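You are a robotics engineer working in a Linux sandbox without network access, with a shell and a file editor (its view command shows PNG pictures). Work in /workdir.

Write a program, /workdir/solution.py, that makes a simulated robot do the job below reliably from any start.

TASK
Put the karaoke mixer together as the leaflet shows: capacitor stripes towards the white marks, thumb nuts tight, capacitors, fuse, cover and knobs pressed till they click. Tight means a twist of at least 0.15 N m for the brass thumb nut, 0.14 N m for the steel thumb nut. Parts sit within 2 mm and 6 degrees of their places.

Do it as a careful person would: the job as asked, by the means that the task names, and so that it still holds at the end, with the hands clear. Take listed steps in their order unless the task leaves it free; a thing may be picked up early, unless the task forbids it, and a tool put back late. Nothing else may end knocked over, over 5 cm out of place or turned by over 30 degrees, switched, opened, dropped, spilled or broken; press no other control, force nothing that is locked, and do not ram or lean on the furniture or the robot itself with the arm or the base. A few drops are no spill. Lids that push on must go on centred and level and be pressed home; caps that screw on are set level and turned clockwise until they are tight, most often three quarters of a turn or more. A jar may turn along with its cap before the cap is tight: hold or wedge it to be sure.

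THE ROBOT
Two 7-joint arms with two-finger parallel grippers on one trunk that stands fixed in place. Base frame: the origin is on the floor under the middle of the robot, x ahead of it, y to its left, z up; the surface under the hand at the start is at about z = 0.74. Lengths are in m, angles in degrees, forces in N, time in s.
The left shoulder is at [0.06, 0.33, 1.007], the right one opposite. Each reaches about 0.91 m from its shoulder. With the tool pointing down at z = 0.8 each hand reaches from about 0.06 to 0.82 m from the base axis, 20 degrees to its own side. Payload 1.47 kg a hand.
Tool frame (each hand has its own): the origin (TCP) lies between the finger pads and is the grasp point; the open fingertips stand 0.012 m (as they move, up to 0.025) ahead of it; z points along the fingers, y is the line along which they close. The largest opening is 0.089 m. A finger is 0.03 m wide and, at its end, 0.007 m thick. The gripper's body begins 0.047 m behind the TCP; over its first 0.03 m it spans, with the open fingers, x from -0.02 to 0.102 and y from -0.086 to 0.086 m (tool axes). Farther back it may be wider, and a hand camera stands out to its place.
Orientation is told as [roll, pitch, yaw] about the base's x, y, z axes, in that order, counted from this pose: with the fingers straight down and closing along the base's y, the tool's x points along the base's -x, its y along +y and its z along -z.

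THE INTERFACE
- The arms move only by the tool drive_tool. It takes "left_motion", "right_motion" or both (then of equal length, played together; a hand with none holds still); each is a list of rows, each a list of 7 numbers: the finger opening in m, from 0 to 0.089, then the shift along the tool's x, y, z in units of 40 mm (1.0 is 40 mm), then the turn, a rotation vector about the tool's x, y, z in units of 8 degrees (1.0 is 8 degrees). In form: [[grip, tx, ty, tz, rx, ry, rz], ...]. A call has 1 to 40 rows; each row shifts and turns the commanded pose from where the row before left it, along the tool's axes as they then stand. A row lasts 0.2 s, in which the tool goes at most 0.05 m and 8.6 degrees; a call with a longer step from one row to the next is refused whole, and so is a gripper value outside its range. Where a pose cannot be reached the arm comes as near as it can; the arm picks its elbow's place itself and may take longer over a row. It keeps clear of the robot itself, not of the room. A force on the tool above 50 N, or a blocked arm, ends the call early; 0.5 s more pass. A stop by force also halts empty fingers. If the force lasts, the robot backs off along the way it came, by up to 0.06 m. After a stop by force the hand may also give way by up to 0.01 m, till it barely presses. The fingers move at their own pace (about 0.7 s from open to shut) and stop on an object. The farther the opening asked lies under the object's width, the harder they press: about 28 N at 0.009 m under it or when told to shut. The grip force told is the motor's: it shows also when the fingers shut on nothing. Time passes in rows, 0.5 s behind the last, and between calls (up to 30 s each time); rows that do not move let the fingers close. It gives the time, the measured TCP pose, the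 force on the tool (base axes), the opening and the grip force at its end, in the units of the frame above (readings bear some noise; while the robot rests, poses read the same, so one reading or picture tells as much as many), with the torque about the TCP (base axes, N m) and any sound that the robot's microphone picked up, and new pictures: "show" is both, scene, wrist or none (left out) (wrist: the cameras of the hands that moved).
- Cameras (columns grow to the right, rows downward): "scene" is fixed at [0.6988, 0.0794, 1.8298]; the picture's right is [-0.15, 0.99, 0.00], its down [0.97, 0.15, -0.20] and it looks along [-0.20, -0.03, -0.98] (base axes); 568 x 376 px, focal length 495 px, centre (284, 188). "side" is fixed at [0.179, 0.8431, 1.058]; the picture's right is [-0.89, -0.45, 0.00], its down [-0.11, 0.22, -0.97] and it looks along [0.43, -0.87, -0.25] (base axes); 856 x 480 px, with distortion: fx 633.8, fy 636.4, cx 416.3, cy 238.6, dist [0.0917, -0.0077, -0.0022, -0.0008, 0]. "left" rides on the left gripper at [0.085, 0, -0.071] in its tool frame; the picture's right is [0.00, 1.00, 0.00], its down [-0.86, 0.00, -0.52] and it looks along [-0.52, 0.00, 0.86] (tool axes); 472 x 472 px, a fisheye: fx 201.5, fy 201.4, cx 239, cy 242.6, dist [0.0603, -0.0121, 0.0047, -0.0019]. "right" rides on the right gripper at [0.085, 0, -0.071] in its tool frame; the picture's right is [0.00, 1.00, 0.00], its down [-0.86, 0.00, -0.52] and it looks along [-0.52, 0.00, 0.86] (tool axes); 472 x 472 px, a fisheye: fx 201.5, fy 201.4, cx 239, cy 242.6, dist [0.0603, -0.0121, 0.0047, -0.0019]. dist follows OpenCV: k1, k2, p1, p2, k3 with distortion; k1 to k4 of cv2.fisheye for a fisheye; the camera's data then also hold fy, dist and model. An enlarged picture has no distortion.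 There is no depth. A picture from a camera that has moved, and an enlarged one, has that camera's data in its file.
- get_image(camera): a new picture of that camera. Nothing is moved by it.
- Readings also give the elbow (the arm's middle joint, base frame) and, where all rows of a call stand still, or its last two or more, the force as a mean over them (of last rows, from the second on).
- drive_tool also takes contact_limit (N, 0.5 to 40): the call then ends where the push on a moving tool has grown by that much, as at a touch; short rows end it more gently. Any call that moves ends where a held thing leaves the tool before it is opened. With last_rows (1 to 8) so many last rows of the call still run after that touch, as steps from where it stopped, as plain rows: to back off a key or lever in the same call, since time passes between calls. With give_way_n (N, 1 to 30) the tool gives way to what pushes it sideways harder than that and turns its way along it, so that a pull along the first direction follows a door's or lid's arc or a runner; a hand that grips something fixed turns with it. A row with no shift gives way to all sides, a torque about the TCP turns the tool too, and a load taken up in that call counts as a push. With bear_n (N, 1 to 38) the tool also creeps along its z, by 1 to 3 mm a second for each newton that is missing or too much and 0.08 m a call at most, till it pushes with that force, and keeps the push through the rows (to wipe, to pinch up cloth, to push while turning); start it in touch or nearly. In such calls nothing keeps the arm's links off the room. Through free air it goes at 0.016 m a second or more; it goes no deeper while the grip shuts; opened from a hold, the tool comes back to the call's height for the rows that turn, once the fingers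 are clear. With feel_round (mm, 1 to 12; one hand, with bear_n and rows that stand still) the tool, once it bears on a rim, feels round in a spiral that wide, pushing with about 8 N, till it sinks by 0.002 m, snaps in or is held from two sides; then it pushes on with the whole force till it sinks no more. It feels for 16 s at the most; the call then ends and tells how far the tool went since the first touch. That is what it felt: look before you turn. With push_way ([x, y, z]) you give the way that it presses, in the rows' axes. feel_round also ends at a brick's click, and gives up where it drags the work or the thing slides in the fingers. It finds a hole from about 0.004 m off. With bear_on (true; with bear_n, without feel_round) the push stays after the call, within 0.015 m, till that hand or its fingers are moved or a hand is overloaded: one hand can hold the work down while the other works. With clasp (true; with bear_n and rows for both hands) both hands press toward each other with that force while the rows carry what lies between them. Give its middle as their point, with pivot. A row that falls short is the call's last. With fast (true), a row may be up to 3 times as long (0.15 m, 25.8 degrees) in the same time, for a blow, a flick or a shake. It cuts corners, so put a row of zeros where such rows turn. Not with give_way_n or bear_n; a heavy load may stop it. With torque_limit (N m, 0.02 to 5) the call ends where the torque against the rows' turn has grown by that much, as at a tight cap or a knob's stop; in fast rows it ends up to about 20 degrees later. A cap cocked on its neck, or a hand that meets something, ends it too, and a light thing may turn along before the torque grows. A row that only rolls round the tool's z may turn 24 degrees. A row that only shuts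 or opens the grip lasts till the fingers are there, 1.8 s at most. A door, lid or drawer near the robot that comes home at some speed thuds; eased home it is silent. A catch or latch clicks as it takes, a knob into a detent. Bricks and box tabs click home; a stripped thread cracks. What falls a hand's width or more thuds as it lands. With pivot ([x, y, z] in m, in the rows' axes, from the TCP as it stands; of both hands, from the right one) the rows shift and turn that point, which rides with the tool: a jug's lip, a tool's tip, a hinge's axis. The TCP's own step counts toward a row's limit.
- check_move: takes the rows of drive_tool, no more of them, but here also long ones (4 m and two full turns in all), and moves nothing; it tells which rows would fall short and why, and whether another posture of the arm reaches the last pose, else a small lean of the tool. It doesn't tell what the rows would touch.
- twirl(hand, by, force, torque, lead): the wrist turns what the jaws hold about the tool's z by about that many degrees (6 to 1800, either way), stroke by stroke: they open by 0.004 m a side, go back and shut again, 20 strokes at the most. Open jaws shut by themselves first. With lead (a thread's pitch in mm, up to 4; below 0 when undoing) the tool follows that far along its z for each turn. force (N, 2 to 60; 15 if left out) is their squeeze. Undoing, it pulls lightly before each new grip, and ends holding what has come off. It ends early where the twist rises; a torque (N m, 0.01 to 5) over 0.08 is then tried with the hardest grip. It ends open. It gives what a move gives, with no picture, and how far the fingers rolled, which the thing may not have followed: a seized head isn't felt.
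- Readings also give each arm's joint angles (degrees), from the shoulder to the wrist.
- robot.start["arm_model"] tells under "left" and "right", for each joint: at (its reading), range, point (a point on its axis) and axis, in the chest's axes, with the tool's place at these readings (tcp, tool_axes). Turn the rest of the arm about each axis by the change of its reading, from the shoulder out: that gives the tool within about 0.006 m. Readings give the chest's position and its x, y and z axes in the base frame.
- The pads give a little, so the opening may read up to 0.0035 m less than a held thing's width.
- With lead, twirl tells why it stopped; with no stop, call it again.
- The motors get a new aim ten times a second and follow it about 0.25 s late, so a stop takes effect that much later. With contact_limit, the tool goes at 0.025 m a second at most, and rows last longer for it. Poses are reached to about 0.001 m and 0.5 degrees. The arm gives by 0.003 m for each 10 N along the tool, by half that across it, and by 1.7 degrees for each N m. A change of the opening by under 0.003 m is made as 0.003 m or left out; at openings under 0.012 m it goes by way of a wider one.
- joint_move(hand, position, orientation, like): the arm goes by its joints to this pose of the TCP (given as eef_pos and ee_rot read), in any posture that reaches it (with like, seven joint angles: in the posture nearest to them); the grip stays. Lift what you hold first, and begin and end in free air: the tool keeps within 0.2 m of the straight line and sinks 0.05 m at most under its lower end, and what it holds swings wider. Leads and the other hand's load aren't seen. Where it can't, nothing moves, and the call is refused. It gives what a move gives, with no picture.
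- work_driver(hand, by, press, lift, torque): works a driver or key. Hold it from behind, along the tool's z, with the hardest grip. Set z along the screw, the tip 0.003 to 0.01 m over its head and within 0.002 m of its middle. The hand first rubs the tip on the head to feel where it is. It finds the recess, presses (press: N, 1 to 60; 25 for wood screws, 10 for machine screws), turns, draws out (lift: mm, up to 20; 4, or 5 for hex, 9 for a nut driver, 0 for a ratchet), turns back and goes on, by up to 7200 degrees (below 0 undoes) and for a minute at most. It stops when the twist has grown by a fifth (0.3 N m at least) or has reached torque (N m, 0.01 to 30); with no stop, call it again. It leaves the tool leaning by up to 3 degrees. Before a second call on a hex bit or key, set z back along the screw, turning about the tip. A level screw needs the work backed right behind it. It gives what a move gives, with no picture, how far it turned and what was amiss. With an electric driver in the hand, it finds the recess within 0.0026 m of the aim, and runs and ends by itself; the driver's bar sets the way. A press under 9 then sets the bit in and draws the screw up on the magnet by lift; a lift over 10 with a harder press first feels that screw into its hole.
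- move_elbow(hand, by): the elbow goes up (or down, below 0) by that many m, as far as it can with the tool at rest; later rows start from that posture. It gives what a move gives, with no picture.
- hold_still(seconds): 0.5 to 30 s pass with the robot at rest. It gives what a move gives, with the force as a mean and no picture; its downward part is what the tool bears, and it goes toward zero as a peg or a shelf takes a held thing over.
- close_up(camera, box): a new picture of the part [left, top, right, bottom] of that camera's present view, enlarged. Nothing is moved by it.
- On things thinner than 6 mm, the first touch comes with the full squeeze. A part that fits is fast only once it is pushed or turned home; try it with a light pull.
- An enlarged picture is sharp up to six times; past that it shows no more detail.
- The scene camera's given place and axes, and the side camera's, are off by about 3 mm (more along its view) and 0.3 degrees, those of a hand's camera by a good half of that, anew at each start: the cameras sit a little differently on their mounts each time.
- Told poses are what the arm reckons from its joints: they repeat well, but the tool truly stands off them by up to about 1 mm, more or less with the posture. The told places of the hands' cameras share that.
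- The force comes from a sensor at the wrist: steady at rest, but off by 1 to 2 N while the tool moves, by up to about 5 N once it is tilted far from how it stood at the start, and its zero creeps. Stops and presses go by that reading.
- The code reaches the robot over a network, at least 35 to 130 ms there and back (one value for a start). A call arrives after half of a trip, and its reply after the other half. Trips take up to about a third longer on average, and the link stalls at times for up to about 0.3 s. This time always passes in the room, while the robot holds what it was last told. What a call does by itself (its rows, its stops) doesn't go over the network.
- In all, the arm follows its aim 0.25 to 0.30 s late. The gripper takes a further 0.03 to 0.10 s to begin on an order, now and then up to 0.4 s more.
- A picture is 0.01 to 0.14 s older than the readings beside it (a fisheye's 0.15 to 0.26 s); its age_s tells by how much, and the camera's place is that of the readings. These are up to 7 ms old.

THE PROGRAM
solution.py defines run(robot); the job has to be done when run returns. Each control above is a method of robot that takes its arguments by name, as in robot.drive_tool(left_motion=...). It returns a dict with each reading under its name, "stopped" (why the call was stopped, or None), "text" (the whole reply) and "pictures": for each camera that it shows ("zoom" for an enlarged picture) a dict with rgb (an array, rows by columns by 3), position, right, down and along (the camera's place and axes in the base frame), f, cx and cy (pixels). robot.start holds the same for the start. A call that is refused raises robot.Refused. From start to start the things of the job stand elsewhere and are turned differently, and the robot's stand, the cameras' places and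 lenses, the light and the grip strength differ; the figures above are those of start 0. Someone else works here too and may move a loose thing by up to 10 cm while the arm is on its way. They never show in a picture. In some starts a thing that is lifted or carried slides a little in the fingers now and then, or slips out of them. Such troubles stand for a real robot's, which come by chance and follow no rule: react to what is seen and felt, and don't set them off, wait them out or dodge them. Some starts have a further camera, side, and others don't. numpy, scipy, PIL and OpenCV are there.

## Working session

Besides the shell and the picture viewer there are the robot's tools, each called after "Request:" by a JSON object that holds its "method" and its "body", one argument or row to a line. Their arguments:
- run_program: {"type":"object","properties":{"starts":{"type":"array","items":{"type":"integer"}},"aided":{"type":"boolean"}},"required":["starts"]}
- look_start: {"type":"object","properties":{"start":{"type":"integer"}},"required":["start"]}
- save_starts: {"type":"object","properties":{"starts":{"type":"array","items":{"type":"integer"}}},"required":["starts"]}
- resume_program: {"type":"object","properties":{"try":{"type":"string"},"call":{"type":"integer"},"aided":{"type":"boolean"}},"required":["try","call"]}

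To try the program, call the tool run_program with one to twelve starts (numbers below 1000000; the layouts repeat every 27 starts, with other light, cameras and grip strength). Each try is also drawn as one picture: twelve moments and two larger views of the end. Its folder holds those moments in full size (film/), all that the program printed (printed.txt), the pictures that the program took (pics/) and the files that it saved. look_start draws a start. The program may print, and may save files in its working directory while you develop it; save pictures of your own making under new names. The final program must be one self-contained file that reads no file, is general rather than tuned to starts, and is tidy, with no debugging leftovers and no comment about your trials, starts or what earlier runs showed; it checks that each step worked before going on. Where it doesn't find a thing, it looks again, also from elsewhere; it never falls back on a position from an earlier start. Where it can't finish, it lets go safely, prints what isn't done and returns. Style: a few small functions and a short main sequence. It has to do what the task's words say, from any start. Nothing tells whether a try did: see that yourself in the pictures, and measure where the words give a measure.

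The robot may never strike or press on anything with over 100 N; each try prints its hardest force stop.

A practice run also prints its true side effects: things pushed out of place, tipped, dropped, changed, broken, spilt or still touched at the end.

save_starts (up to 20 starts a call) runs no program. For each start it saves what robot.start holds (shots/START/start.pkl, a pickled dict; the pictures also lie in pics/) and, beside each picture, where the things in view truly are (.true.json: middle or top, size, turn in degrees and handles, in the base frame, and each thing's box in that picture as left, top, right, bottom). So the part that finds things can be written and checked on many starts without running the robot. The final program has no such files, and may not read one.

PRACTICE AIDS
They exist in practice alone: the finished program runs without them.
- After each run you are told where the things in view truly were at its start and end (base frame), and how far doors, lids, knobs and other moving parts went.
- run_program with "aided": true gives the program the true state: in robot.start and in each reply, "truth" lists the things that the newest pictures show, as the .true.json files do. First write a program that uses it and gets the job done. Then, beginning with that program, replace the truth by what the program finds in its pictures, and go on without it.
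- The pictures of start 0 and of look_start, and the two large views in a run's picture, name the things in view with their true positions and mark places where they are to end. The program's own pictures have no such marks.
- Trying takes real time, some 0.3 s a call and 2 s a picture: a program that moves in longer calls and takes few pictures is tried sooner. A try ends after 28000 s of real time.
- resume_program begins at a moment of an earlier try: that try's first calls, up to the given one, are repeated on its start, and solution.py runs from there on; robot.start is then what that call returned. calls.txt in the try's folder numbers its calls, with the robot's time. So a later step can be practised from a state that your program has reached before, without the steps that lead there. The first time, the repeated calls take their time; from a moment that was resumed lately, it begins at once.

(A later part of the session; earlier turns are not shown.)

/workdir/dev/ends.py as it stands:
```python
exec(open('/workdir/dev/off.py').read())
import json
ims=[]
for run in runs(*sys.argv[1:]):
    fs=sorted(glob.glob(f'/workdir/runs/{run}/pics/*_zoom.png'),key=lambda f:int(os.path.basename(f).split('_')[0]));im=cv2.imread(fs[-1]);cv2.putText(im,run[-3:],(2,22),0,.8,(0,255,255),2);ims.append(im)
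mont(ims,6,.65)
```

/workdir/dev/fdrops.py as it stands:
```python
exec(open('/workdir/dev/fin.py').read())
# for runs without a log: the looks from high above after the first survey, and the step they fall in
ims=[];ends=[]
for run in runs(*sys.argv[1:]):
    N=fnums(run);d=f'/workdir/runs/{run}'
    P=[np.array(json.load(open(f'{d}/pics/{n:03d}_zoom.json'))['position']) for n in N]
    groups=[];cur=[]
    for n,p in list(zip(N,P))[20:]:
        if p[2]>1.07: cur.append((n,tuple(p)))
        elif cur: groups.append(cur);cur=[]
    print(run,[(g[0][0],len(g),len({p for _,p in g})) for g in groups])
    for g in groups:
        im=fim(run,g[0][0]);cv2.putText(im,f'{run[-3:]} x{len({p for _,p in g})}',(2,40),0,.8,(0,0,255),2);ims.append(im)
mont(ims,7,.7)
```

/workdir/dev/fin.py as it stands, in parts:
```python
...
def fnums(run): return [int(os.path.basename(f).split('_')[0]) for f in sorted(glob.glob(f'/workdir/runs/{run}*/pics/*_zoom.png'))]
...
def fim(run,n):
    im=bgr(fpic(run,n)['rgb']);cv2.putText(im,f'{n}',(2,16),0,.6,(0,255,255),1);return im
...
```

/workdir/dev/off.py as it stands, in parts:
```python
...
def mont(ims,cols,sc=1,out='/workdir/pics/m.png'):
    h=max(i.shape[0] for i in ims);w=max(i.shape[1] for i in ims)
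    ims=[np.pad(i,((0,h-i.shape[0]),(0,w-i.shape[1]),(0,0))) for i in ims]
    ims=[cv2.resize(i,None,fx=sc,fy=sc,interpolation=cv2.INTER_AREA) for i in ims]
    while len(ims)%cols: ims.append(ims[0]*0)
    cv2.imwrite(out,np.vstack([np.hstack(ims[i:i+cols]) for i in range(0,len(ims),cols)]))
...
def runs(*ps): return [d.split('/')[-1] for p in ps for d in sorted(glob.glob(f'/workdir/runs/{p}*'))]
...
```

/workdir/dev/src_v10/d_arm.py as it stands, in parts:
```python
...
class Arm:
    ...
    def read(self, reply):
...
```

View /workdir/pics/m.png

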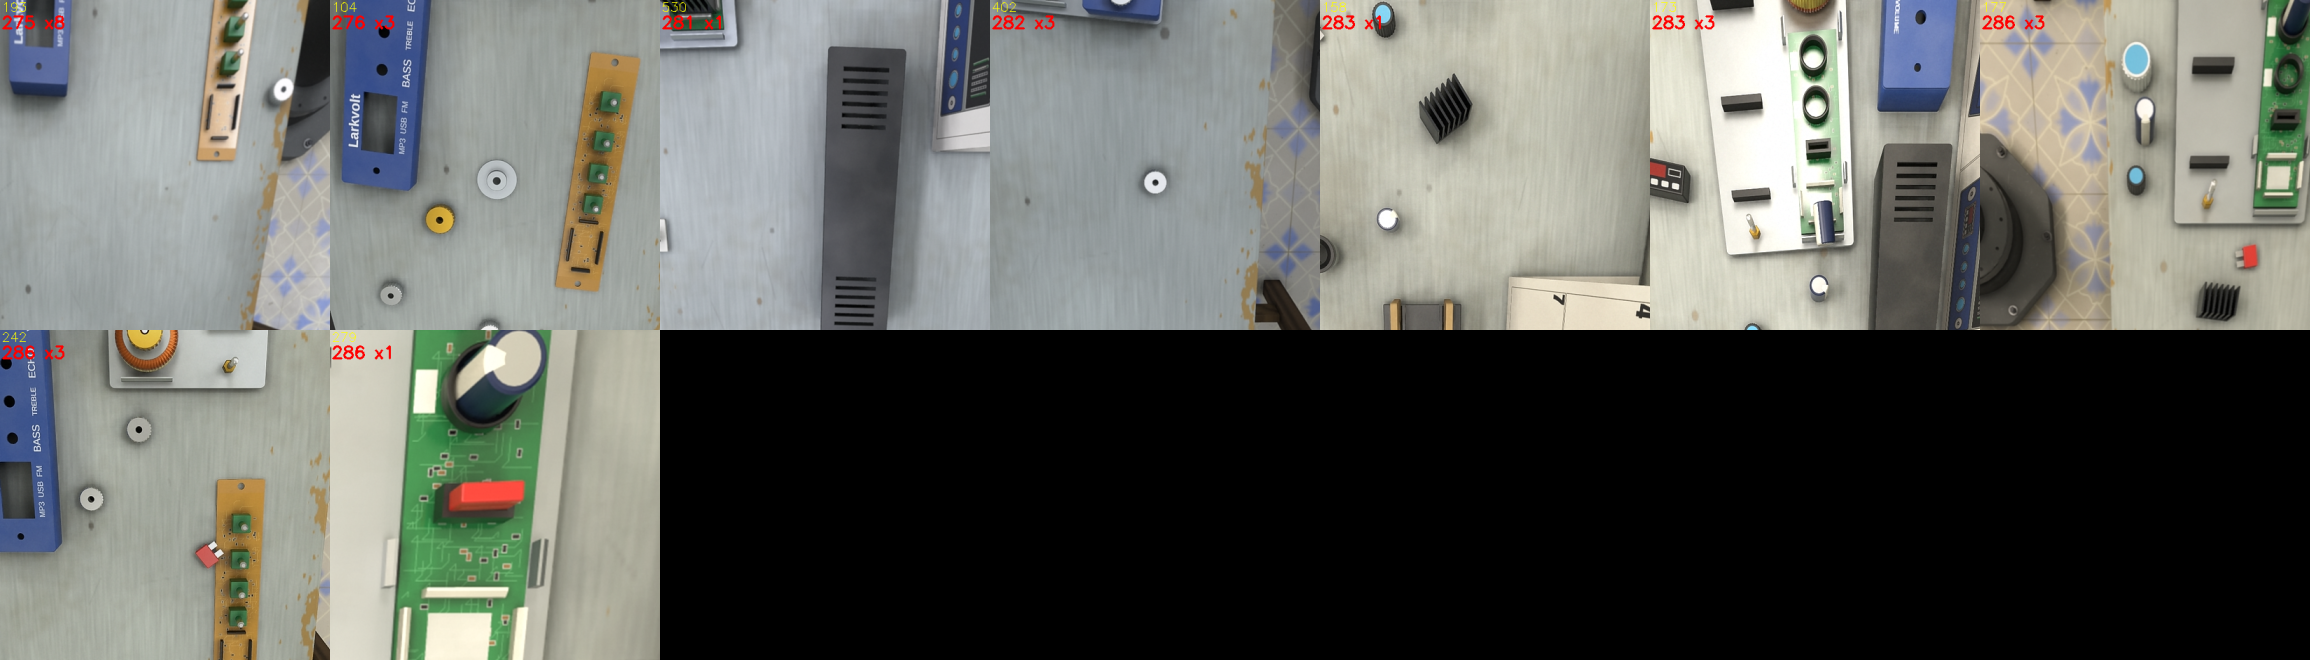

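View /workdir/runs/040_start279/film.png

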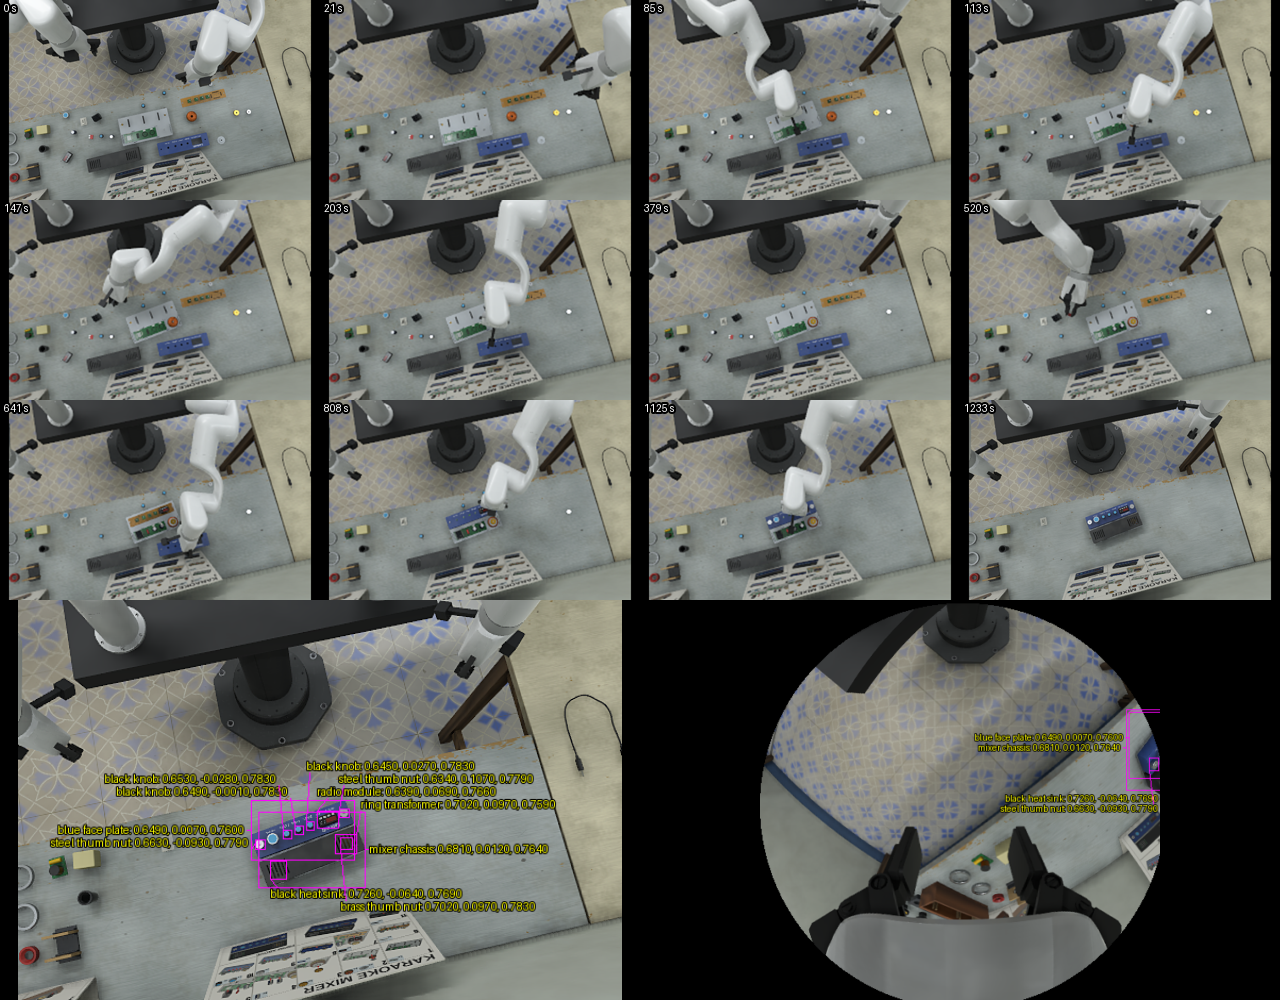

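```bash
cd /workdir && cat > dev/fends.py <<'E'
exec(open('/workdir/dev/fin.py').read())
ims=[]
for run in runs(*sys.argv[1:]):
    im=cv2.imread(sorted(glob.glob(f'/workdir/runs/{run}/film/*.png'))[-1]);h=cv2.cvtColor(im,cv2.COLOR_BGR2HSV)
    m=np.float32((abs(h[...,0].astype(int)-112)<12)&(h[...,1]>100)&(h[...,2]>50));y,x=np.unravel_index(cv2.GaussianBlur(m,(0,0),20).argmax(),m.shape)
    c=cv2.resize(cv2.getRectSubPix(im,(150,110),(float(x),float(y+8))),None,fx=3,fy=3,interpolation=cv2.INTER_CUBIC);cv2.putText(c,run[-3:],(2,22),0,.8,(0,255,255),2);ims.append(c)
mont(ims,4,.8)
E
python3 dev/fends.py 040; cat > /tmp/a.py <<'E'
exec(open('/workdir/dev/fin.py').read())
N=[n for n in fnums('040_start275') if 188<=n<=212];mont([fim('040_start275',n) for n in N[:16]],8,.55,'/workdir/pics/m2.png')
E
python3 /tmp/a.py
```

```text
(no output)
```

View /workdir/pics/m.png

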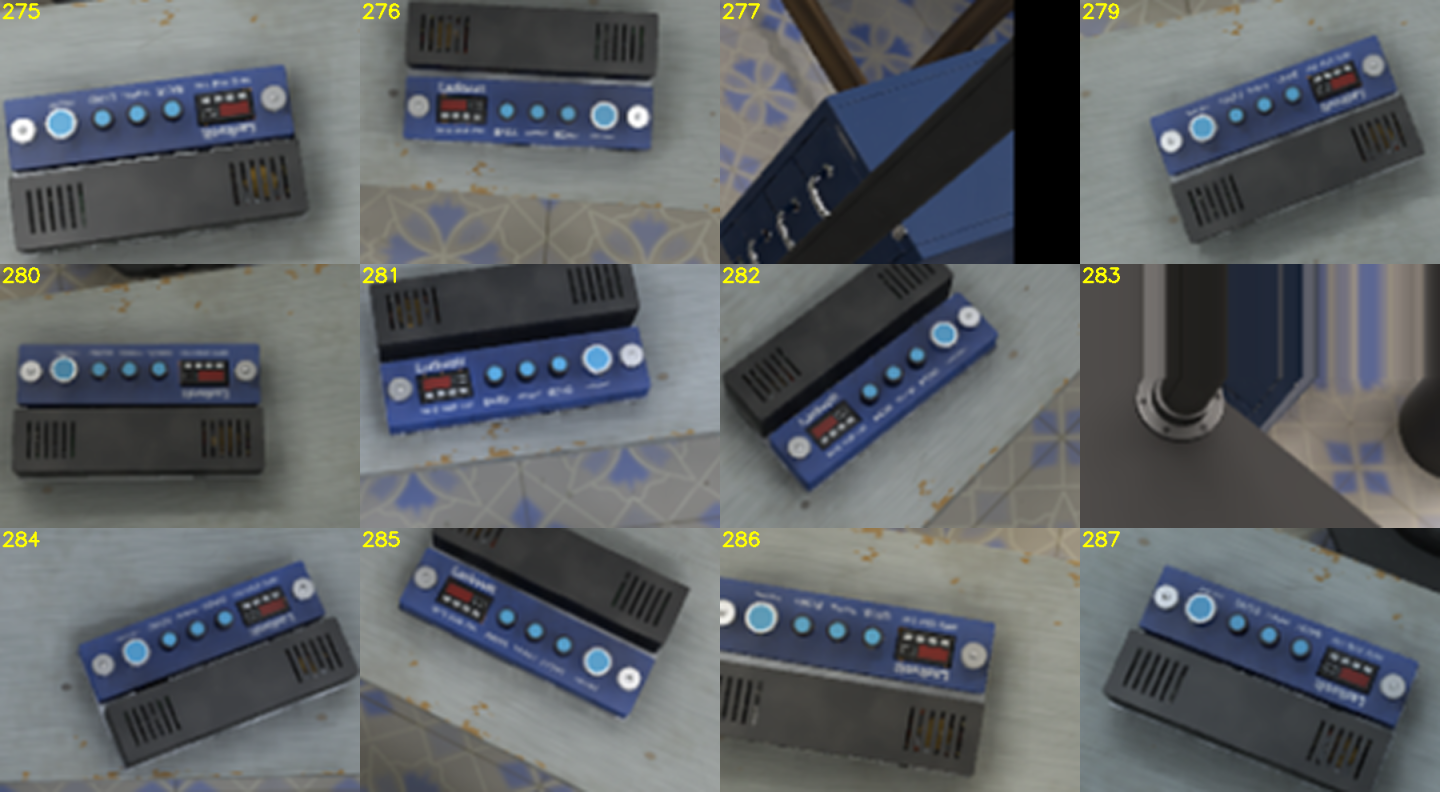

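View /workdir/pics/m2.png

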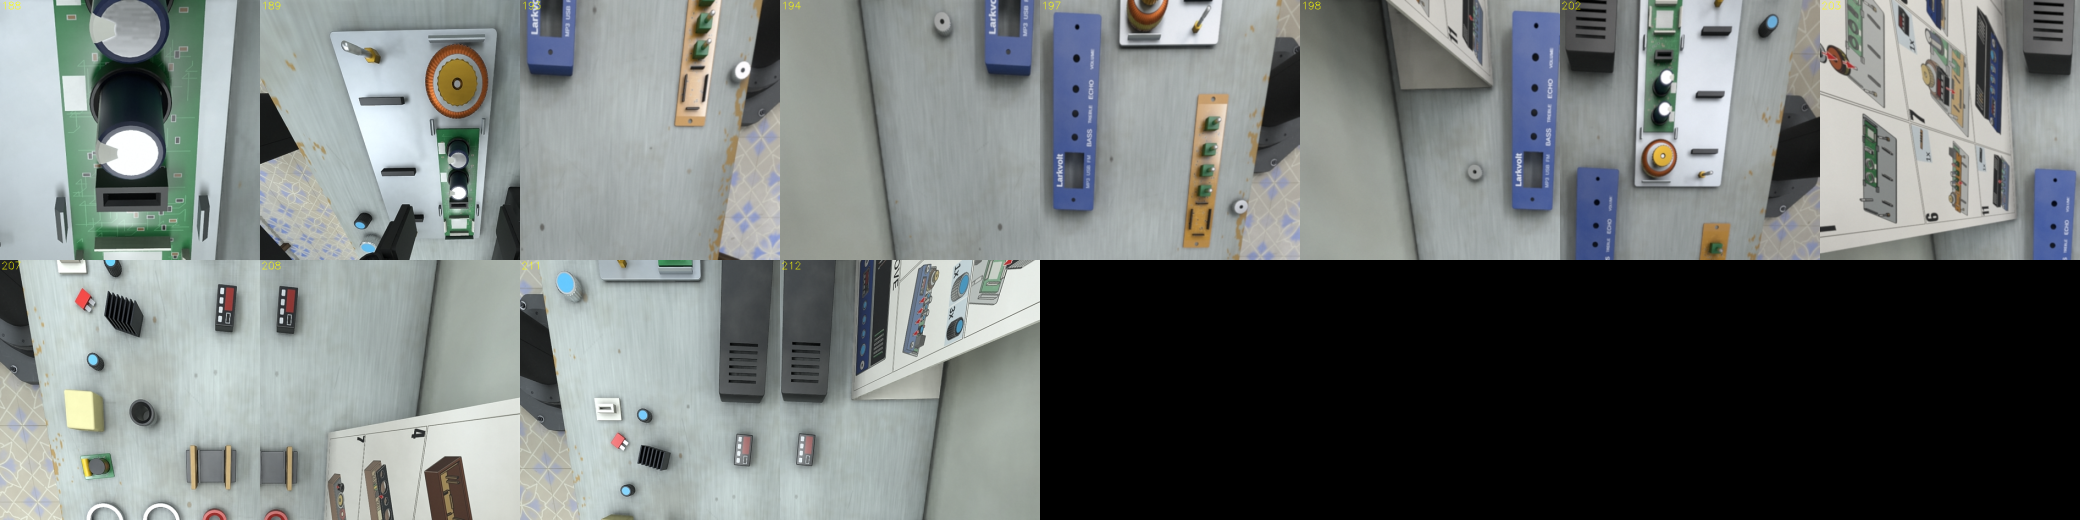

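```bash
cd /workdir && python3 -c "
import cv2,glob,numpy as np
cv2.imwrite('pics/m.png',np.hstack([cv2.imread(sorted(glob.glob(f'runs/040_start{s}/film/*.png'))[-1]) for s in (277,283)]))"
```

```text
(no output)
```

View /workdir/pics/m.png

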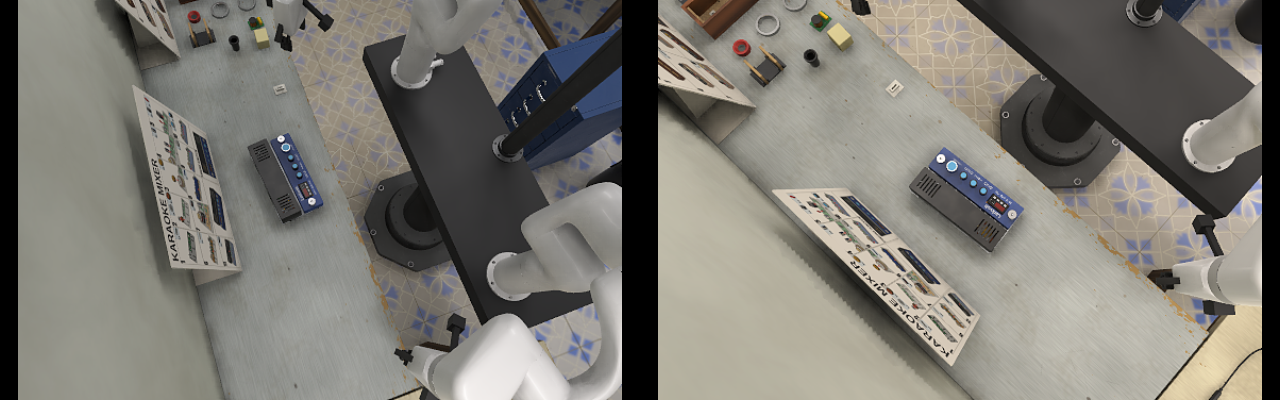

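Request:
{"method": "run_program", "body": {
  "starts": [288,289,290,291,292,293,294,295,296,297,298,299]
}}

```text
start 288: the program ran to its end; ended at 1196 s after 521 calls; force stops 0; side effects: none; picture: runs/041_start288/film.png
truly, at the start (base frame, m): mixer chassis middle [0.592, -0.038, 0.764], turned -90.0 degrees; ring transformer middle [0.543, 0.163, 0.752], turned -158.0 degrees; clamp disc middle [0.705, 0.347, 0.743], turned -97.0 degrees; black heat sink middle [0.516, -0.248, 0.758], turned 101.0 degrees; brown tone board middle [0.537, 0.337, 0.754], turned 81.0 degrees; radio module middle [0.581, -0.332, 0.748], turned -178.0 degrees; blue face plate middle [0.71, 0.07, 0.753], turned -90.0 degrees; brass thumb nut middle [0.684, 0.272, 0.745], turned 95.0 degrees; blue capacitor middle [0.689, -0.417, 0.756], turned 83.0 degrees; blue capacitor middle [0.516, -0.435, 0.756], turned -74.0 degrees; red fuse middle [0.846, -0.312, 0.743], turned 54.0 degrees; steel thumb nut middle [0.476, 0.183, 0.745], turned -92.0 degrees; steel thumb nut middle [0.474, 0.097, 0.745], turned 38.0 degrees; black knob middle [0.49, -0.062, 0.748], turned -55.0 degrees; black knob middle [0.652, -0.413, 0.748], turned -103.0 degrees; black knob middle [0.64, -0.196, 0.748], turned 65.0 degrees
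truly, at the end (base frame, m): mixer chassis middle [0.591, -0.039, 0.764], turned -90.0 degrees; ring transformer middle [0.624, 0.042, 0.759], turned -99.0 degrees; clamp disc middle [0.624, 0.043, 0.774], turned -98.0 degrees; black heat sink middle [0.625, -0.12, 0.769], turned 90.0 degrees; brown tone board middle [0.558, -0.039, 0.771], turned -90.0 degrees; radio module middle [0.557, 0.022, 0.766], turned -90.0 degrees; blue face plate middle [0.559, -0.039, 0.76], turned -90.0 degrees; brass thumb nut middle [0.624, 0.043, 0.783], turned 72.0 degrees; blue capacitor middle [0.624, -0.012, 0.767], turned -90.0 degrees; blue capacitor middle [0.624, -0.046, 0.767], turned -90.0 degrees; red fuse middle [0.625, -0.079, 0.764], turned 90.0 degrees; steel thumb nut middle [0.559, -0.14, 0.779], turned -140.0 degrees; steel thumb nut middle [0.558, 0.062, 0.779], turned -25.0 degrees; black knob middle [0.558, -0.019, 0.783], turned -149.0 degrees; black knob middle [0.558, -0.047, 0.783], turned 164.0 degrees; black knob middle [0.558, -0.075, 0.783], turned -35.0 degrees
The mixer is put together.

start 289: the program ran to its end; ended at 1109 s after 496 calls; force stops 0; side effects: none; picture: runs/041_start289/film.png
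truly, at the start (base frame, m): mixer chassis middle [0.575, -0.07, 0.764], turned -90.0 degrees; ring transformer middle [0.782, 0.241, 0.752], turned 168.0 degrees; clamp disc middle [0.612, 0.136, 0.743], turned 10.0 degrees; black heat sink middle [0.526, -0.272, 0.758], turned -146.0 degrees; brown tone board middle [0.523, 0.208, 0.754], turned -88.0 degrees; radio module middle [0.614, -0.276, 0.748], turned 74.0 degrees; blue face plate middle [0.71, 0.07, 0.753], turned -90.0 degrees; brass thumb nut middle [0.478, 0.045, 0.745], turned -160.0 degrees; blue capacitor middle [0.664, -0.379, 0.756], turned 16.0 degrees; blue capacitor middle [0.604, -0.473, 0.756], turned -165.0 degrees; red fuse middle [0.662, -0.121, 0.743], turned -18.0 degrees; steel thumb nut middle [0.453, 0.179, 0.745], turned -14.0 degrees; steel thumb nut middle [0.673, 0.243, 0.745], turned 126.0 degrees; black knob middle [0.603, 0.087, 0.748], turned -168.0 degrees; black knob middle [0.769, -0.376, 0.748], turned 28.0 degrees; black knob middle [0.6, -0.402, 0.748], turned 90.0 degrees
truly, at the end (base frame, m): mixer chassis middle [0.575, -0.07, 0.764], turned -90.0 degrees; ring transformer middle [0.608, 0.011, 0.759], turned 138.0 degrees; clamp disc middle [0.608, 0.011, 0.774], turned 70.0 degrees; black heat sink middle [0.608, -0.152, 0.769], turned 90.0 degrees; brown tone board middle [0.542, -0.071, 0.771], turned -90.0 degrees; radio module middle [0.542, -0.008, 0.766], turned -90.0 degrees; blue face plate middle [0.543, -0.07, 0.76], turned -90.0 degrees; brass thumb nut middle [0.608, 0.011, 0.783], turned -178.0 degrees; blue capacitor middle [0.608, -0.078, 0.767], turned -91.0 degrees; blue capacitor middle [0.608, -0.044, 0.767], turned -91.0 degrees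; red fuse middle [0.609, -0.111, 0.764], turned -91.0 degrees; steel thumb nut middle [0.542, 0.031, 0.779], turned -29.0 degrees; steel thumb nut middle [0.542, -0.171, 0.779], turned 149.0 degrees; black knob middle [0.542, -0.051, 0.783], turned -89.0 degrees; black knob middle [0.542, -0.107, 0.783], turned 115.0 degrees; black knob middle [0.542, -0.079, 0.783], turned 45.0 degrees
The mixer is put together.

start 290: the program ran to its end; ended at 1216 s after 552 calls; force stops 0; side effects: none; picture: runs/041_start290/film.png
truly, at the start (base frame, m): mixer chassis middle [0.525, -0.02, 0.764], turned -90.0 degrees; ring transformer middle [0.622, 0.463, 0.752], turned 49.0 degrees; clamp disc middle [0.742, 0.244, 0.743], turned -126.0 degrees; black heat sink middle [0.775, -0.305, 0.758], turned -79.0 degrees; brown tone board middle [0.484, 0.332, 0.754], turned -68.0 degrees; radio module middle [0.542, -0.292, 0.748], turned 90.0 degrees; blue face plate middle [0.663, 0.137, 0.753], turned -95.0 degrees; brass thumb nut middle [0.625, 0.329, 0.745], turned -25.0 degrees; blue capacitor middle [0.42, 0.021, 0.756], turned 154.0 degrees; blue capacitor middle [0.662, -0.374, 0.756], turned 16.0 degrees; red fuse middle [0.662, -0.313, 0.743], turned 3.0 degrees; steel thumb nut middle [0.684, 0.325, 0.745], turned -109.0 degrees; steel thumb nut middle [0.492, 0.139, 0.745], turned -166.0 degrees; black knob middle [0.532, -0.384, 0.748], turned -38.0 degrees; black knob middle [0.598, -0.333, 0.748], turned -91.0 degrees; black knob middle [0.43, -0.186, 0.748], turned 137.0 degrees
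truly, at the end (base frame, m): mixer chassis middle [0.525, -0.021, 0.764], turned -90.0 degrees; ring transformer middle [0.558, 0.06, 0.759], turned 4.0 degrees; clamp disc middle [0.558, 0.059, 0.774], turned 98.0 degrees; black heat sink middle [0.558, -0.103, 0.769], turned -90.0 degrees; brown tone board middle [0.491, -0.021, 0.771], turned -90.0 degrees; radio module middle [0.491, 0.04, 0.766], turned -90.0 degrees; blue face plate middle [0.492, -0.021, 0.76], turned -90.0 degrees; brass thumb nut middle [0.558, 0.06, 0.783], turned -40.0 degrees; blue capacitor middle [0.558, -0.029, 0.767], turned -91.0 degrees; blue capacitor middle [0.558, 0.005, 0.767], turned -90.0 degrees; steel thumb nut middle [0.491, -0.122, 0.779], turned -84.0 degrees; steel thumb nut middle [0.492, 0.08, 0.779], turned 134.0 degrees; black knob middle [0.491, -0.057, 0.783], turned -34.0 degrees; black knob middle [0.491, -0.001, 0.783], turned -90.0 degrees; black knob middle [0.491, -0.029, 0.783], turned 138.0 degrees; large volume knob middle [0.491, -0.09, 0.783], turned -23.0 degrees
The mixer is put together.

start 291: the program ran to its end; ended at 1229 s after 555 calls; force stops 0; side effects: none; picture: runs/041_start291/film.png
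truly, at the start (base frame, m): mixer chassis middle [0.686, -0.136, 0.764], turned -91.0 degrees; ring transformer middle [0.709, 0.067, 0.752], turned 178.0 degrees; clamp disc middle [0.725, 0.235, 0.743], turned -115.0 degrees; black heat sink middle [0.708, -0.356, 0.758], turned 1.0 degrees; brown tone board middle [0.584, 0.172, 0.754], turned -93.0 degrees; radio module middle [0.581, -0.14, 0.748], turned -66.0 degrees; blue face plate middle [0.804, -0.012, 0.753], turned -88.0 degrees; brass thumb nut middle [0.905, 0.166, 0.745], turned 14.0 degrees; blue capacitor middle [0.635, -0.355, 0.756], turned -165.0 degrees; blue capacitor middle [0.875, -0.384, 0.756], turned 72.0 degrees; red fuse middle [0.749, -0.402, 0.743], turned 19.0 degrees; steel thumb nut middle [0.754, 0.142, 0.745], turned -61.0 degrees; steel thumb nut middle [0.733, 0.297, 0.745], turned -1.0 degrees; black knob middle [0.636, -0.29, 0.748], turned -109.0 degrees; black knob middle [0.567, -0.355, 0.748], turned -85.0 degrees; black knob middle [0.716, -0.294, 0.748], turned 122.0 degrees
truly, at the end (base frame, m): mixer chassis middle [0.679, -0.143, 0.764], turned -84.0 degrees; ring transformer middle [0.704, -0.059, 0.759], turned 169.0 degrees; clamp disc middle [0.703, -0.059, 0.774], turned -137.0 degrees; black heat sink middle [0.721, -0.22, 0.769], turned 96.0 degrees; brown tone board middle [0.646, -0.146, 0.771], turned -84.0 degrees; radio module middle [0.639, -0.085, 0.766], turned -84.0 degrees; blue face plate middle [0.647, -0.147, 0.76], turned -84.0 degrees; brass thumb nut middle [0.703, -0.059, 0.783], turned -55.0 degrees; blue capacitor middle [0.709, -0.114, 0.767], turned -84.0 degrees; blue capacitor middle [0.713, -0.147, 0.767], turned -83.0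 degrees; red fuse middle [0.716, -0.18, 0.764], turned 97.0 degrees; steel thumb nut middle [0.658, -0.247, 0.779], turned -140.0 degrees; steel thumb nut middle [0.635, -0.046, 0.779], turned 73.0 degrees; black knob middle [0.647, -0.154, 0.783], turned -105.0 degrees; black knob middle [0.65, -0.182, 0.783], turned -74.0 degrees; black knob middle [0.643, -0.127, 0.783], turned 35.0 degrees
The mixer is put together.

start 292: the program ran to its end; ended at 851 s after 456 calls; force stops 0; side effects: none; picture: runs/041_start292/film.png
truly, at the start (base frame, m): mixer chassis middle [0.683, 0.048, 0.764], turned -90.0 degrees; ring transformer middle [0.872, 0.344, 0.752], turned 147.0 degrees; clamp disc middle [0.566, 0.125, 0.743], turned 16.0 degrees; black heat sink middle [0.854, -0.345, 0.758], turned 104.0 degrees; brown tone board middle [0.621, 0.294, 0.754], turned -90.0 degrees; radio module middle [0.716, -0.188, 0.748], turned 7.0 degrees; blue face plate middle [0.81, 0.145, 0.753], turned -91.0 degrees; brass thumb nut middle [0.677, 0.468, 0.745], turned 136.0 degrees; blue capacitor middle [0.661, -0.23, 0.756], turned 115.0 degrees; blue capacitor middle [0.586, -0.313, 0.756], turned 90.0 degrees; red fuse middle [0.566, 0.061, 0.743], turned -80.0 degrees; steel thumb nut middle [0.766, 0.36, 0.745], turned -57.0 degrees; steel thumb nut middle [0.555, 0.338, 0.745], turned 154.0 degrees; black knob middle [0.573, -0.045, 0.748], turned -62.0 degrees; black knob middle [0.75, -0.108, 0.748], turned -180.0 degrees; black knob middle [0.763, -0.355, 0.748], turned 40.0 degrees
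truly, at the end (base frame, m): mixer chassis middle [0.683, 0.049, 0.764], turned -89.0 degrees; ring transformer middle [0.715, 0.131, 0.759], turned 133.0 degrees; clamp disc middle [0.715, 0.131, 0.774], turned 17.0 degrees; black heat sink middle [0.59, -0.314, 0.758], turned 90.0 degrees; brown tone board middle [0.621, 0.294, 0.754], turned -90.0 degrees; radio module middle [0.716, -0.188, 0.748], turned 7.0 degrees; blue face plate middle [0.81, 0.145, 0.753], turned -91.0 degrees; brass thumb nut middle [0.715, 0.13, 0.783], turned 125.0 degrees; blue capacitor middle [0.716, 0.075, 0.767], turned -89.0 degrees; blue capacitor middle [0.716, 0.041, 0.767], turned -89.0 degrees; red fuse middle [0.716, 0.008, 0.764], turned 90.0 degrees; steel thumb nut middle [0.766, 0.36, 0.745], turned -57.0 degrees; steel thumb nut middle [0.555, 0.338, 0.745], turned 154.0 degrees; black knob middle [0.573, -0.045, 0.748], turned -62.0 degrees; black knob middle [0.75, -0.108, 0.748], turned -180.0 degrees; black knob middle [0.763, -0.355, 0.748], turned 40.0 degrees
Cannot go on: it found no way there; nothing moved
Not done: heat sink, tone board, radio module, face plate, steel thumb nut, steel thumb nut, silver knob, black knob, black knob, black knob, cover

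start 293: the program ran to its end; ended at 1139 s after 505 calls; force stops 0; side effects: none; picture: runs/041_start293/film.png
truly, at the start (base frame, m): mixer chassis middle [0.598, -0.162, 0.764], turned -88.0 degrees; ring transformer middle [0.627, 0.056, 0.752], turned -119.0 degrees; clamp disc middle [0.712, 0.255, 0.743], turned 26.0 degrees; black heat sink middle [0.495, -0.3, 0.758], turned 73.0 degrees; brown tone board middle [0.541, 0.084, 0.754], turned -94.0 degrees; radio module middle [0.79, -0.391, 0.748], turned 2.0 degrees; blue face plate middle [0.71, 0.02, 0.753], turned -90.0 degrees; brass thumb nut middle [0.802, 0.246, 0.745], turned 54.0 degrees; blue capacitor middle [0.646, -0.349, 0.756], turned -162.0 degrees; blue capacitor middle [0.558, -0.378, 0.756], turned -130.0 degrees; red fuse middle [0.604, -0.5, 0.743], turned -75.0 degrees; steel thumb nut middle [0.614, 0.135, 0.745], turned 11.0 degrees; steel thumb nut middle [0.716, 0.194, 0.745], turned -109.0 degrees; black knob middle [0.592, -0.45, 0.748], turned 127.0 degrees; black knob middle [0.586, -0.54, 0.748], turned 74.0 degrees; black knob middle [0.476, -0.518, 0.748], turned -125.0 degrees
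truly, at the end (base frame, m): mixer chassis middle [0.598, -0.162, 0.764], turned -88.0 degrees; ring transformer middle [0.629, -0.081, 0.759], turned -147.0 degrees; clamp disc middle [0.629, -0.08, 0.774], turned -17.0 degrees; black heat sink middle [0.633, -0.243, 0.769], turned 92.0 degrees; brown tone board middle [0.564, -0.164, 0.771], turned -88.0 degrees; radio module middle [0.562, -0.101, 0.766], turned -89.0 degrees; blue face plate middle [0.565, -0.163, 0.76], turned -88.0 degrees; brass thumb nut middle [0.629, -0.08, 0.783], turned -83.0 degrees; blue capacitor middle [0.63, -0.135, 0.767], turned -89.0 degrees; blue capacitor middle [0.631, -0.169, 0.767], turned -89.0 degrees; red fuse middle [0.633, -0.202, 0.764], turned 91.0 degrees; steel thumb nut middle [0.568, -0.264, 0.779], turned -29.0 degrees; steel thumb nut middle [0.562, -0.062, 0.779], turned -81.0 degrees; black knob middle [0.565, -0.2, 0.783], turned -121.0 degrees; black knob middle [0.564, -0.144, 0.783], turned 90.0 degrees; black knob middle [0.565, -0.172, 0.783], turned -28.0 degrees
The mixer is put together.

start 294: the program ran to its end; ended at 1175 s after 545 calls; force stops 1, the hardest at 50 N; side effects: none; picture: runs/041_start294/film.png
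truly, at the start (base frame, m): mixer chassis middle [0.567, 0.001, 0.764], turned -90.0 degrees; ring transformer middle [0.697, -0.061, 0.752], turned -66.0 degrees; clamp disc middle [0.596, 0.168, 0.743], turned 53.0 degrees; black heat sink middle [0.677, -0.157, 0.758], turned -157.0 degrees; brown tone board middle [0.481, 0.268, 0.754], turned -89.0 degrees; radio module middle [0.744, -0.327, 0.748], turned 75.0 degrees; blue face plate middle [0.699, 0.147, 0.753], turned -92.0 degrees; brass thumb nut middle [0.672, 0.406, 0.745], turned -135.0 degrees; blue capacitor middle [0.626, -0.318, 0.756], turned -169.0 degrees; blue capacitor middle [0.572, -0.315, 0.756], turned -18.0 degrees; red fuse middle [0.505, -0.366, 0.743], turned -127.0 degrees; steel thumb nut middle [0.55, 0.335, 0.745], turned -18.0 degrees; steel thumb nut middle [0.798, 0.298, 0.745], turned -80.0 degrees; black knob middle [0.501, -0.172, 0.748], turned -38.0 degrees; black knob middle [0.561, -0.177, 0.748], turned 13.0 degrees; black knob middle [0.476, -0.25, 0.748], turned -65.0 degrees
truly, at the end (base frame, m): mixer chassis middle [0.567, 0.002, 0.764], turned -90.0 degrees; ring transformer middle [0.599, 0.082, 0.759], turned -80.0 degrees; clamp disc middle [0.6, 0.082, 0.774], turned 39.0 degrees; black heat sink middle [0.599, -0.081, 0.769], turned -90.0 degrees; brown tone board middle [0.533, 0.002, 0.771], turned -90.0 degrees; radio module middle [0.533, 0.064, 0.766], turned -90.0 degrees; blue face plate middle [0.534, 0.002, 0.76], turned -90.0 degrees; brass thumb nut middle [0.6, 0.083, 0.783], turned -160.0 degrees; blue capacitor middle [0.6, -0.006, 0.767], turned -90.0 degrees; blue capacitor middle [0.6, 0.028, 0.767], turned -90.0 degrees; red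 fuse middle [0.6, -0.039, 0.764], turned 90.0 degrees; steel thumb nut middle [0.534, -0.1, 0.779], turned -101.0 degrees; steel thumb nut middle [0.534, 0.102, 0.779], turned -130.0 degrees; black knob middle [0.533, 0.022, 0.783], turned -63.0 degrees; black knob middle [0.533, -0.006, 0.783], turned 15.0 degrees; black knob middle [0.533, -0.034, 0.783], turned -157.0 degrees
The mixer is put together.

start 295: the program ran to its end; ended at 1247 s after 540 calls; force stops 0; side effects: none; picture: runs/041_start295/film.png
truly, at the start (base frame, m): mixer chassis middle [0.574, -0.008, 0.764], turned -92.0 degrees; ring transformer middle [0.798, 0.379, 0.752], turned -54.0 degrees; clamp disc middle [0.601, 0.455, 0.743], turned 136.0 degrees; black heat sink middle [0.47, -0.003, 0.758], turned -78.0 degrees; brown tone board middle [0.5, 0.282, 0.754], turned -99.0 degrees; radio module middle [0.776, -0.311, 0.748], turned 122.0 degrees; blue face plate middle [0.71, 0.17, 0.753], turned -90.0 degrees; brass thumb nut middle [0.62, 0.313, 0.745], turned 23.0 degrees; blue capacitor middle [0.473, 0.094, 0.756], turned -127.0 degrees; blue capacitor middle [0.482, -0.16, 0.756], turned -38.0 degrees; red fuse middle [0.479, -0.093, 0.743], turned -78.0 degrees; steel thumb nut middle [0.623, 0.247, 0.745], turned -158.0 degrees; steel thumb nut middle [0.633, 0.187, 0.745], turned 78.0 degrees; black knob middle [0.574, -0.268, 0.748], turned -170.0 degrees; black knob middle [0.619, -0.259, 0.748], turned -78.0 degrees; black knob middle [0.473, -0.204, 0.748], turned 83.0 degrees
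truly, at the end (base frame, m): mixer chassis middle [0.574, -0.007, 0.764], turned -92.0 degrees; ring transformer middle [0.609, 0.073, 0.759], turned 35.0 degrees; clamp disc middle [0.61, 0.074, 0.774], turned 149.0 degrees; black heat sink middle [0.605, -0.089, 0.769], turned -92.0 degrees; brown tone board middle [0.54, -0.006, 0.771], turned -92.0 degrees; radio module middle [0.542, 0.056, 0.766], turned -91.0 degrees; blue face plate middle [0.541, -0.006, 0.76], turned -92.0 degrees; brass thumb nut middle [0.609, 0.073, 0.783], turned 2.0 degrees; blue capacitor middle [0.608, 0.018, 0.767], turned -92.0 degrees; blue capacitor middle [0.607, -0.016, 0.767], turned -92.0 degrees; red fuse middle [0.606, -0.049, 0.764], turned 88.0 degrees; steel thumb nut middle [0.538, -0.107, 0.779], turned 135.0 degrees; steel thumb nut middle [0.544, 0.095, 0.779], turned -99.0 degrees; black knob middle [0.541, 0.014, 0.783], turned 102.0 degrees; black knob middle [0.54, -0.014, 0.783], turned 59.0 degrees; black knob middle [0.539, -0.042, 0.783], turned -23.0 degrees
The mixer is put together.

start 296: the program ran to its end; ended at 1151 s after 530 calls; force stops 1, the hardest at 50 N; side effects: none; picture: runs/041_start296/film.png
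truly, at the start (base frame, m): mixer chassis middle [0.639, 0.034, 0.764], turned -87.0 degrees; ring transformer middle [0.874, 0.321, 0.752], turned 154.0 degrees; clamp disc middle [0.536, 0.198, 0.743], turned -49.0 degrees; black heat sink middle [0.575, -0.133, 0.758], turned -48.0 degrees; brown tone board middle [0.697, 0.426, 0.754], turned -97.0 degrees; radio module middle [0.567, -0.198, 0.748], turned -84.0 degrees; blue face plate middle [0.76, 0.17, 0.753], turned -90.0 degrees; brass thumb nut middle [0.541, 0.28, 0.745], turned -133.0 degrees; blue capacitor middle [0.557, -0.332, 0.756], turned -100.0 degrees; blue capacitor middle [0.523, 0.015, 0.756], turned 154.0 degrees; red fuse middle [0.531, 0.064, 0.743], turned -65.0 degrees; steel thumb nut middle [0.6, 0.191, 0.745], turned -92.0 degrees; steel thumb nut middle [0.682, 0.197, 0.745], turned -79.0 degrees; black knob middle [0.684, -0.215, 0.748], turned -132.0 degrees; black knob middle [0.625, -0.212, 0.748], turned -136.0 degrees; black knob middle [0.537, -0.086, 0.748], turned -100.0 degrees
truly, at the end (base frame, m): mixer chassis middle [0.64, 0.034, 0.764], turned -87.0 degrees; ring transformer middle [0.668, 0.117, 0.759], turned 143.0 degrees; clamp disc middle [0.668, 0.116, 0.774], turned -47.0 degrees; black heat sink middle [0.677, -0.045, 0.769], turned -87.0 degrees; brown tone board middle [0.607, 0.033, 0.771], turned -87.0 degrees; radio module middle [0.603, 0.095, 0.766], turned -87.0 degrees; blue face plate middle [0.607, 0.032, 0.76], turned -87.0 degrees; brass thumb nut middle [0.668, 0.117, 0.783], turned -149.0 degrees; blue capacitor middle [0.673, 0.028, 0.767], turned -87.0 degrees; blue capacitor middle [0.671, 0.062, 0.767], turned -87.0 degrees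; red fuse middle [0.675, -0.005, 0.764], turned 93.0 degrees; steel thumb nut middle [0.601, 0.133, 0.779], turned -50.0 degrees; steel thumb nut middle [0.612, -0.068, 0.779], turned -127.0 degrees; black knob middle [0.607, 0.025, 0.783], turned -178.0 degrees; black knob middle [0.609, -0.003, 0.783], turned -145.0 degrees; black knob middle [0.606, 0.053, 0.783], turned -25.0 degrees
The mixer is put together.

start 297: the program ran to its end; ended at 1223 s after 580 calls; force stops 0; side effects: none; picture: runs/041_start297/film.png
truly, at the start (base frame, m): mixer chassis middle [0.537, 0.003, 0.764], turned -89.0 degrees; ring transformer middle [0.46, 0.196, 0.752], turned 7.0 degrees; clamp disc middle [0.732, 0.359, 0.743], turned 162.0 degrees; black heat sink middle [0.459, -0.221, 0.758], turned 151.0 degrees; brown tone board middle [0.584, 0.315, 0.754], turned -2.0 degrees; radio module middle [0.428, -0.036, 0.748], turned 115.0 degrees; blue face plate middle [0.66, 0.12, 0.753], turned -90.0 degrees; brass thumb nut middle [0.742, 0.273, 0.745], turned 149.0 degrees; blue capacitor middle [0.546, -0.268, 0.756], turned -174.0 degrees; blue capacitor middle [0.484, -0.382, 0.756], turned 118.0 degrees; red fuse middle [0.453, -0.164, 0.743], turned 178.0 degrees; steel thumb nut middle [0.603, 0.251, 0.745], turned 81.0 degrees; steel thumb nut middle [0.582, 0.422, 0.745], turned -164.0 degrees; black knob middle [0.542, -0.44, 0.748], turned -32.0 degrees; black knob middle [0.587, -0.153, 0.748], turned -158.0 degrees; black knob middle [0.549, -0.223, 0.748], turned -90.0 degrees
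truly, at the end (base frame, m): mixer chassis middle [0.536, 0.003, 0.764], turned -88.0 degrees; ring transformer middle [0.567, 0.085, 0.759], turned 127.0 degrees; clamp disc middle [0.566, 0.085, 0.774], turned 1.0 degrees; black heat sink middle [0.572, -0.078, 0.769], turned 92.0 degrees; brown tone board middle [0.503, 0.001, 0.771], turned -88.0 degrees; radio module middle [0.501, 0.063, 0.766], turned -88.0 degrees; blue face plate middle [0.504, 0.002, 0.76], turned -88.0 degrees; brass thumb nut middle [0.566, 0.085, 0.783], turned 133.0 degrees; blue capacitor middle [0.57, -0.004, 0.767], turned -87.0 degrees; blue capacitor middle [0.568, 0.03, 0.767], turned -88.0 degrees; red fuse middle [0.571, -0.037, 0.764], turned -88.0 degrees; steel thumb nut middle [0.5, 0.103, 0.779], turned -154.0 degrees; steel thumb nut middle [0.507, -0.099, 0.779], turned -130.0 degrees; black knob middle [0.502, 0.021, 0.783], turned 92.0 degrees; black knob middle [0.504, -0.035, 0.783], turned -76.0 degrees; black knob middle [0.503, -0.007, 0.783], turned -15.0 degrees
The mixer is put together.

start 298: the program ran to its end; ended at 1100 s after 501 calls; force stops 0; side effects: none; picture: runs/041_start298/film.png
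truly, at the start (base frame, m): mixer chassis middle [0.645, -0.084, 0.764], turned -89.0 degrees; ring transformer middle [0.631, 0.084, 0.752], turned -97.0 degrees; clamp disc middle [0.675, 0.203, 0.743], turned -124.0 degrees; black heat sink middle [0.616, -0.246, 0.758], turned 77.0 degrees; brown tone board middle [0.537, 0.193, 0.754], turned -94.0 degrees; radio module middle [0.694, -0.362, 0.748], turned -135.0 degrees; blue face plate middle [0.76, 0.07, 0.753], turned -90.0 degrees; brass thumb nut middle [0.798, 0.278, 0.745], turned -169.0 degrees; blue capacitor middle [0.525, -0.064, 0.756], turned -140.0 degrees; blue capacitor middle [0.535, -0.182, 0.756], turned 47.0 degrees; red fuse middle [0.597, -0.307, 0.743], turned -4.0 degrees; steel thumb nut middle [0.721, 0.288, 0.745], turned 143.0 degrees; steel thumb nut middle [0.695, 0.098, 0.745], turned 162.0 degrees; black knob middle [0.629, -0.445, 0.748], turned 172.0 degrees; black knob middle [0.524, 0.031, 0.748], turned -27.0 degrees; black knob middle [0.704, -0.269, 0.748], turned -100.0 degrees
truly, at the end (base frame, m): mixer chassis middle [0.645, -0.084, 0.764], turned -89.0 degrees; ring transformer middle [0.677, -0.003, 0.759], turned 9.0 degrees; clamp disc middle [0.677, -0.002, 0.774], turned -124.0 degrees; black heat sink middle [0.679, -0.165, 0.769], turned 91.0 degrees; brown tone board middle [0.611, -0.085, 0.771], turned -89.0 degrees; radio module middle [0.61, -0.023, 0.766], turned -89.0 degrees; blue face plate middle [0.612, -0.085, 0.76], turned -89.0 degrees; brass thumb nut middle [0.677, -0.003, 0.783], turned 170.0 degrees; blue capacitor middle [0.678, -0.092, 0.767], turned -89.0 degrees; blue capacitor middle [0.678, -0.058, 0.767], turned -89.0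 degrees; red fuse middle [0.678, -0.125, 0.764], turned 91.0 degrees; steel thumb nut middle [0.61, 0.016, 0.779], turned -173.0 degrees; steel thumb nut middle [0.613, -0.186, 0.779], turned 131.0 degrees; black knob middle [0.612, -0.121, 0.783], turned 168.0 degrees; black knob middle [0.611, -0.065, 0.783], turned -53.0 degrees; black knob middle [0.612, -0.093, 0.783], turned -15.0 degrees
The mixer is put together.

start 299: the program ran to its end; ended at 1486 s after 727 calls; force stops 0; side effects: none; picture: runs/041_start299/film.png
truly, at the start (base frame, m): mixer chassis middle [0.638, -0.04, 0.764], turned -95.0 degrees; ring transformer middle [0.658, 0.179, 0.752], turned 118.0 degrees; clamp disc middle [0.728, 0.399, 0.743], turned -149.0 degrees; black heat sink middle [0.778, -0.363, 0.758], turned -36.0 degrees; brown tone board middle [0.561, 0.237, 0.754], turned 83.0 degrees; radio module middle [0.642, -0.406, 0.748], turned 95.0 degrees; blue face plate middle [0.76, 0.12, 0.753], turned -90.0 degrees; brass thumb nut middle [0.713, 0.271, 0.745], turned -7.0 degrees; blue capacitor middle [0.537, -0.408, 0.756], turned 148.0 degrees; blue capacitor middle [0.623, -0.204, 0.756], turned -84.0 degrees; red fuse middle [0.595, -0.244, 0.743], turned 126.0 degrees; steel thumb nut middle [0.64, 0.341, 0.745], turned -24.0 degrees; steel thumb nut middle [0.874, 0.247, 0.745], turned 100.0 degrees; black knob middle [0.686, -0.21, 0.748], turned 121.0 degrees; black knob middle [0.725, -0.318, 0.748], turned -169.0 degrees; black knob middle [0.546, -0.246, 0.748], turned 32.0 degrees
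truly, at the end (base frame, m): mixer chassis middle [0.65, -0.038, 0.764], turned -101.0 degrees; ring transformer middle [0.697, 0.035, 0.759], turned 111.0 degrees; clamp disc middle [0.698, 0.035, 0.774], turned -163.0 degrees; black heat sink middle [0.666, -0.125, 0.769], turned 79.0 degrees; brown tone board middle [0.617, -0.033, 0.771], turned -101.0 degrees; radio module middle [0.628, 0.028, 0.766], turned -101.0 degrees; blue face plate middle [0.569, 0.168, 0.753], turned -120.0 degrees; brass thumb nut middle [0.697, 0.035, 0.783], turned -33.0 degrees; blue capacitor middle [0.687, -0.019, 0.767], turned -101.0 degrees; blue capacitor middle [0.681, -0.052, 0.767], turned -102.0 degrees; red fuse middle [0.675, -0.085, 0.764], turned 79.0 degrees; steel thumb nut middle [0.64, 0.341, 0.745], turned -24.0 degrees; steel thumb nut middle [0.874, 0.247, 0.745], turned 100.0 degrees; black knob middle [0.686, -0.21, 0.748], turned 121.0 degrees; black knob middle [0.725, -0.318, 0.748], turned -169.0 degrees; black knob middle [0.546, -0.246, 0.748], turned 32.0 degrees
Cannot go on: it does not go into its seat
Not done: face plate, steel thumb nut, steel thumb nut, silver knob, black knob, black knob, black knob, cover
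```

```bash
cd /workdir; python3 dev/fdrops.py 041; cp pics/m.png pics/m2.png; python3 dev/ends.py 041
```

```text
041_start288 [(57, 1, 1), (184, 3, 3)]
041_start289 [(94, 1, 1)]
041_start290 [(466, 1, 1)]
041_start291 [(305, 2, 1)]
041_start292 []
041_start293 []
041_start294 [(96, 1, 1)]
041_start295 [(450, 3, 3)]
041_start296 [(226, 2, 1)]
041_start297 [(67, 3, 3), (90, 3, 3), (278, 2, 1), (391, 3, 3), (442, 3, 3), (517, 3, 3)]
041_start298 []
041_start299 [(65, 3, 3), (300, 3, 3)]
```

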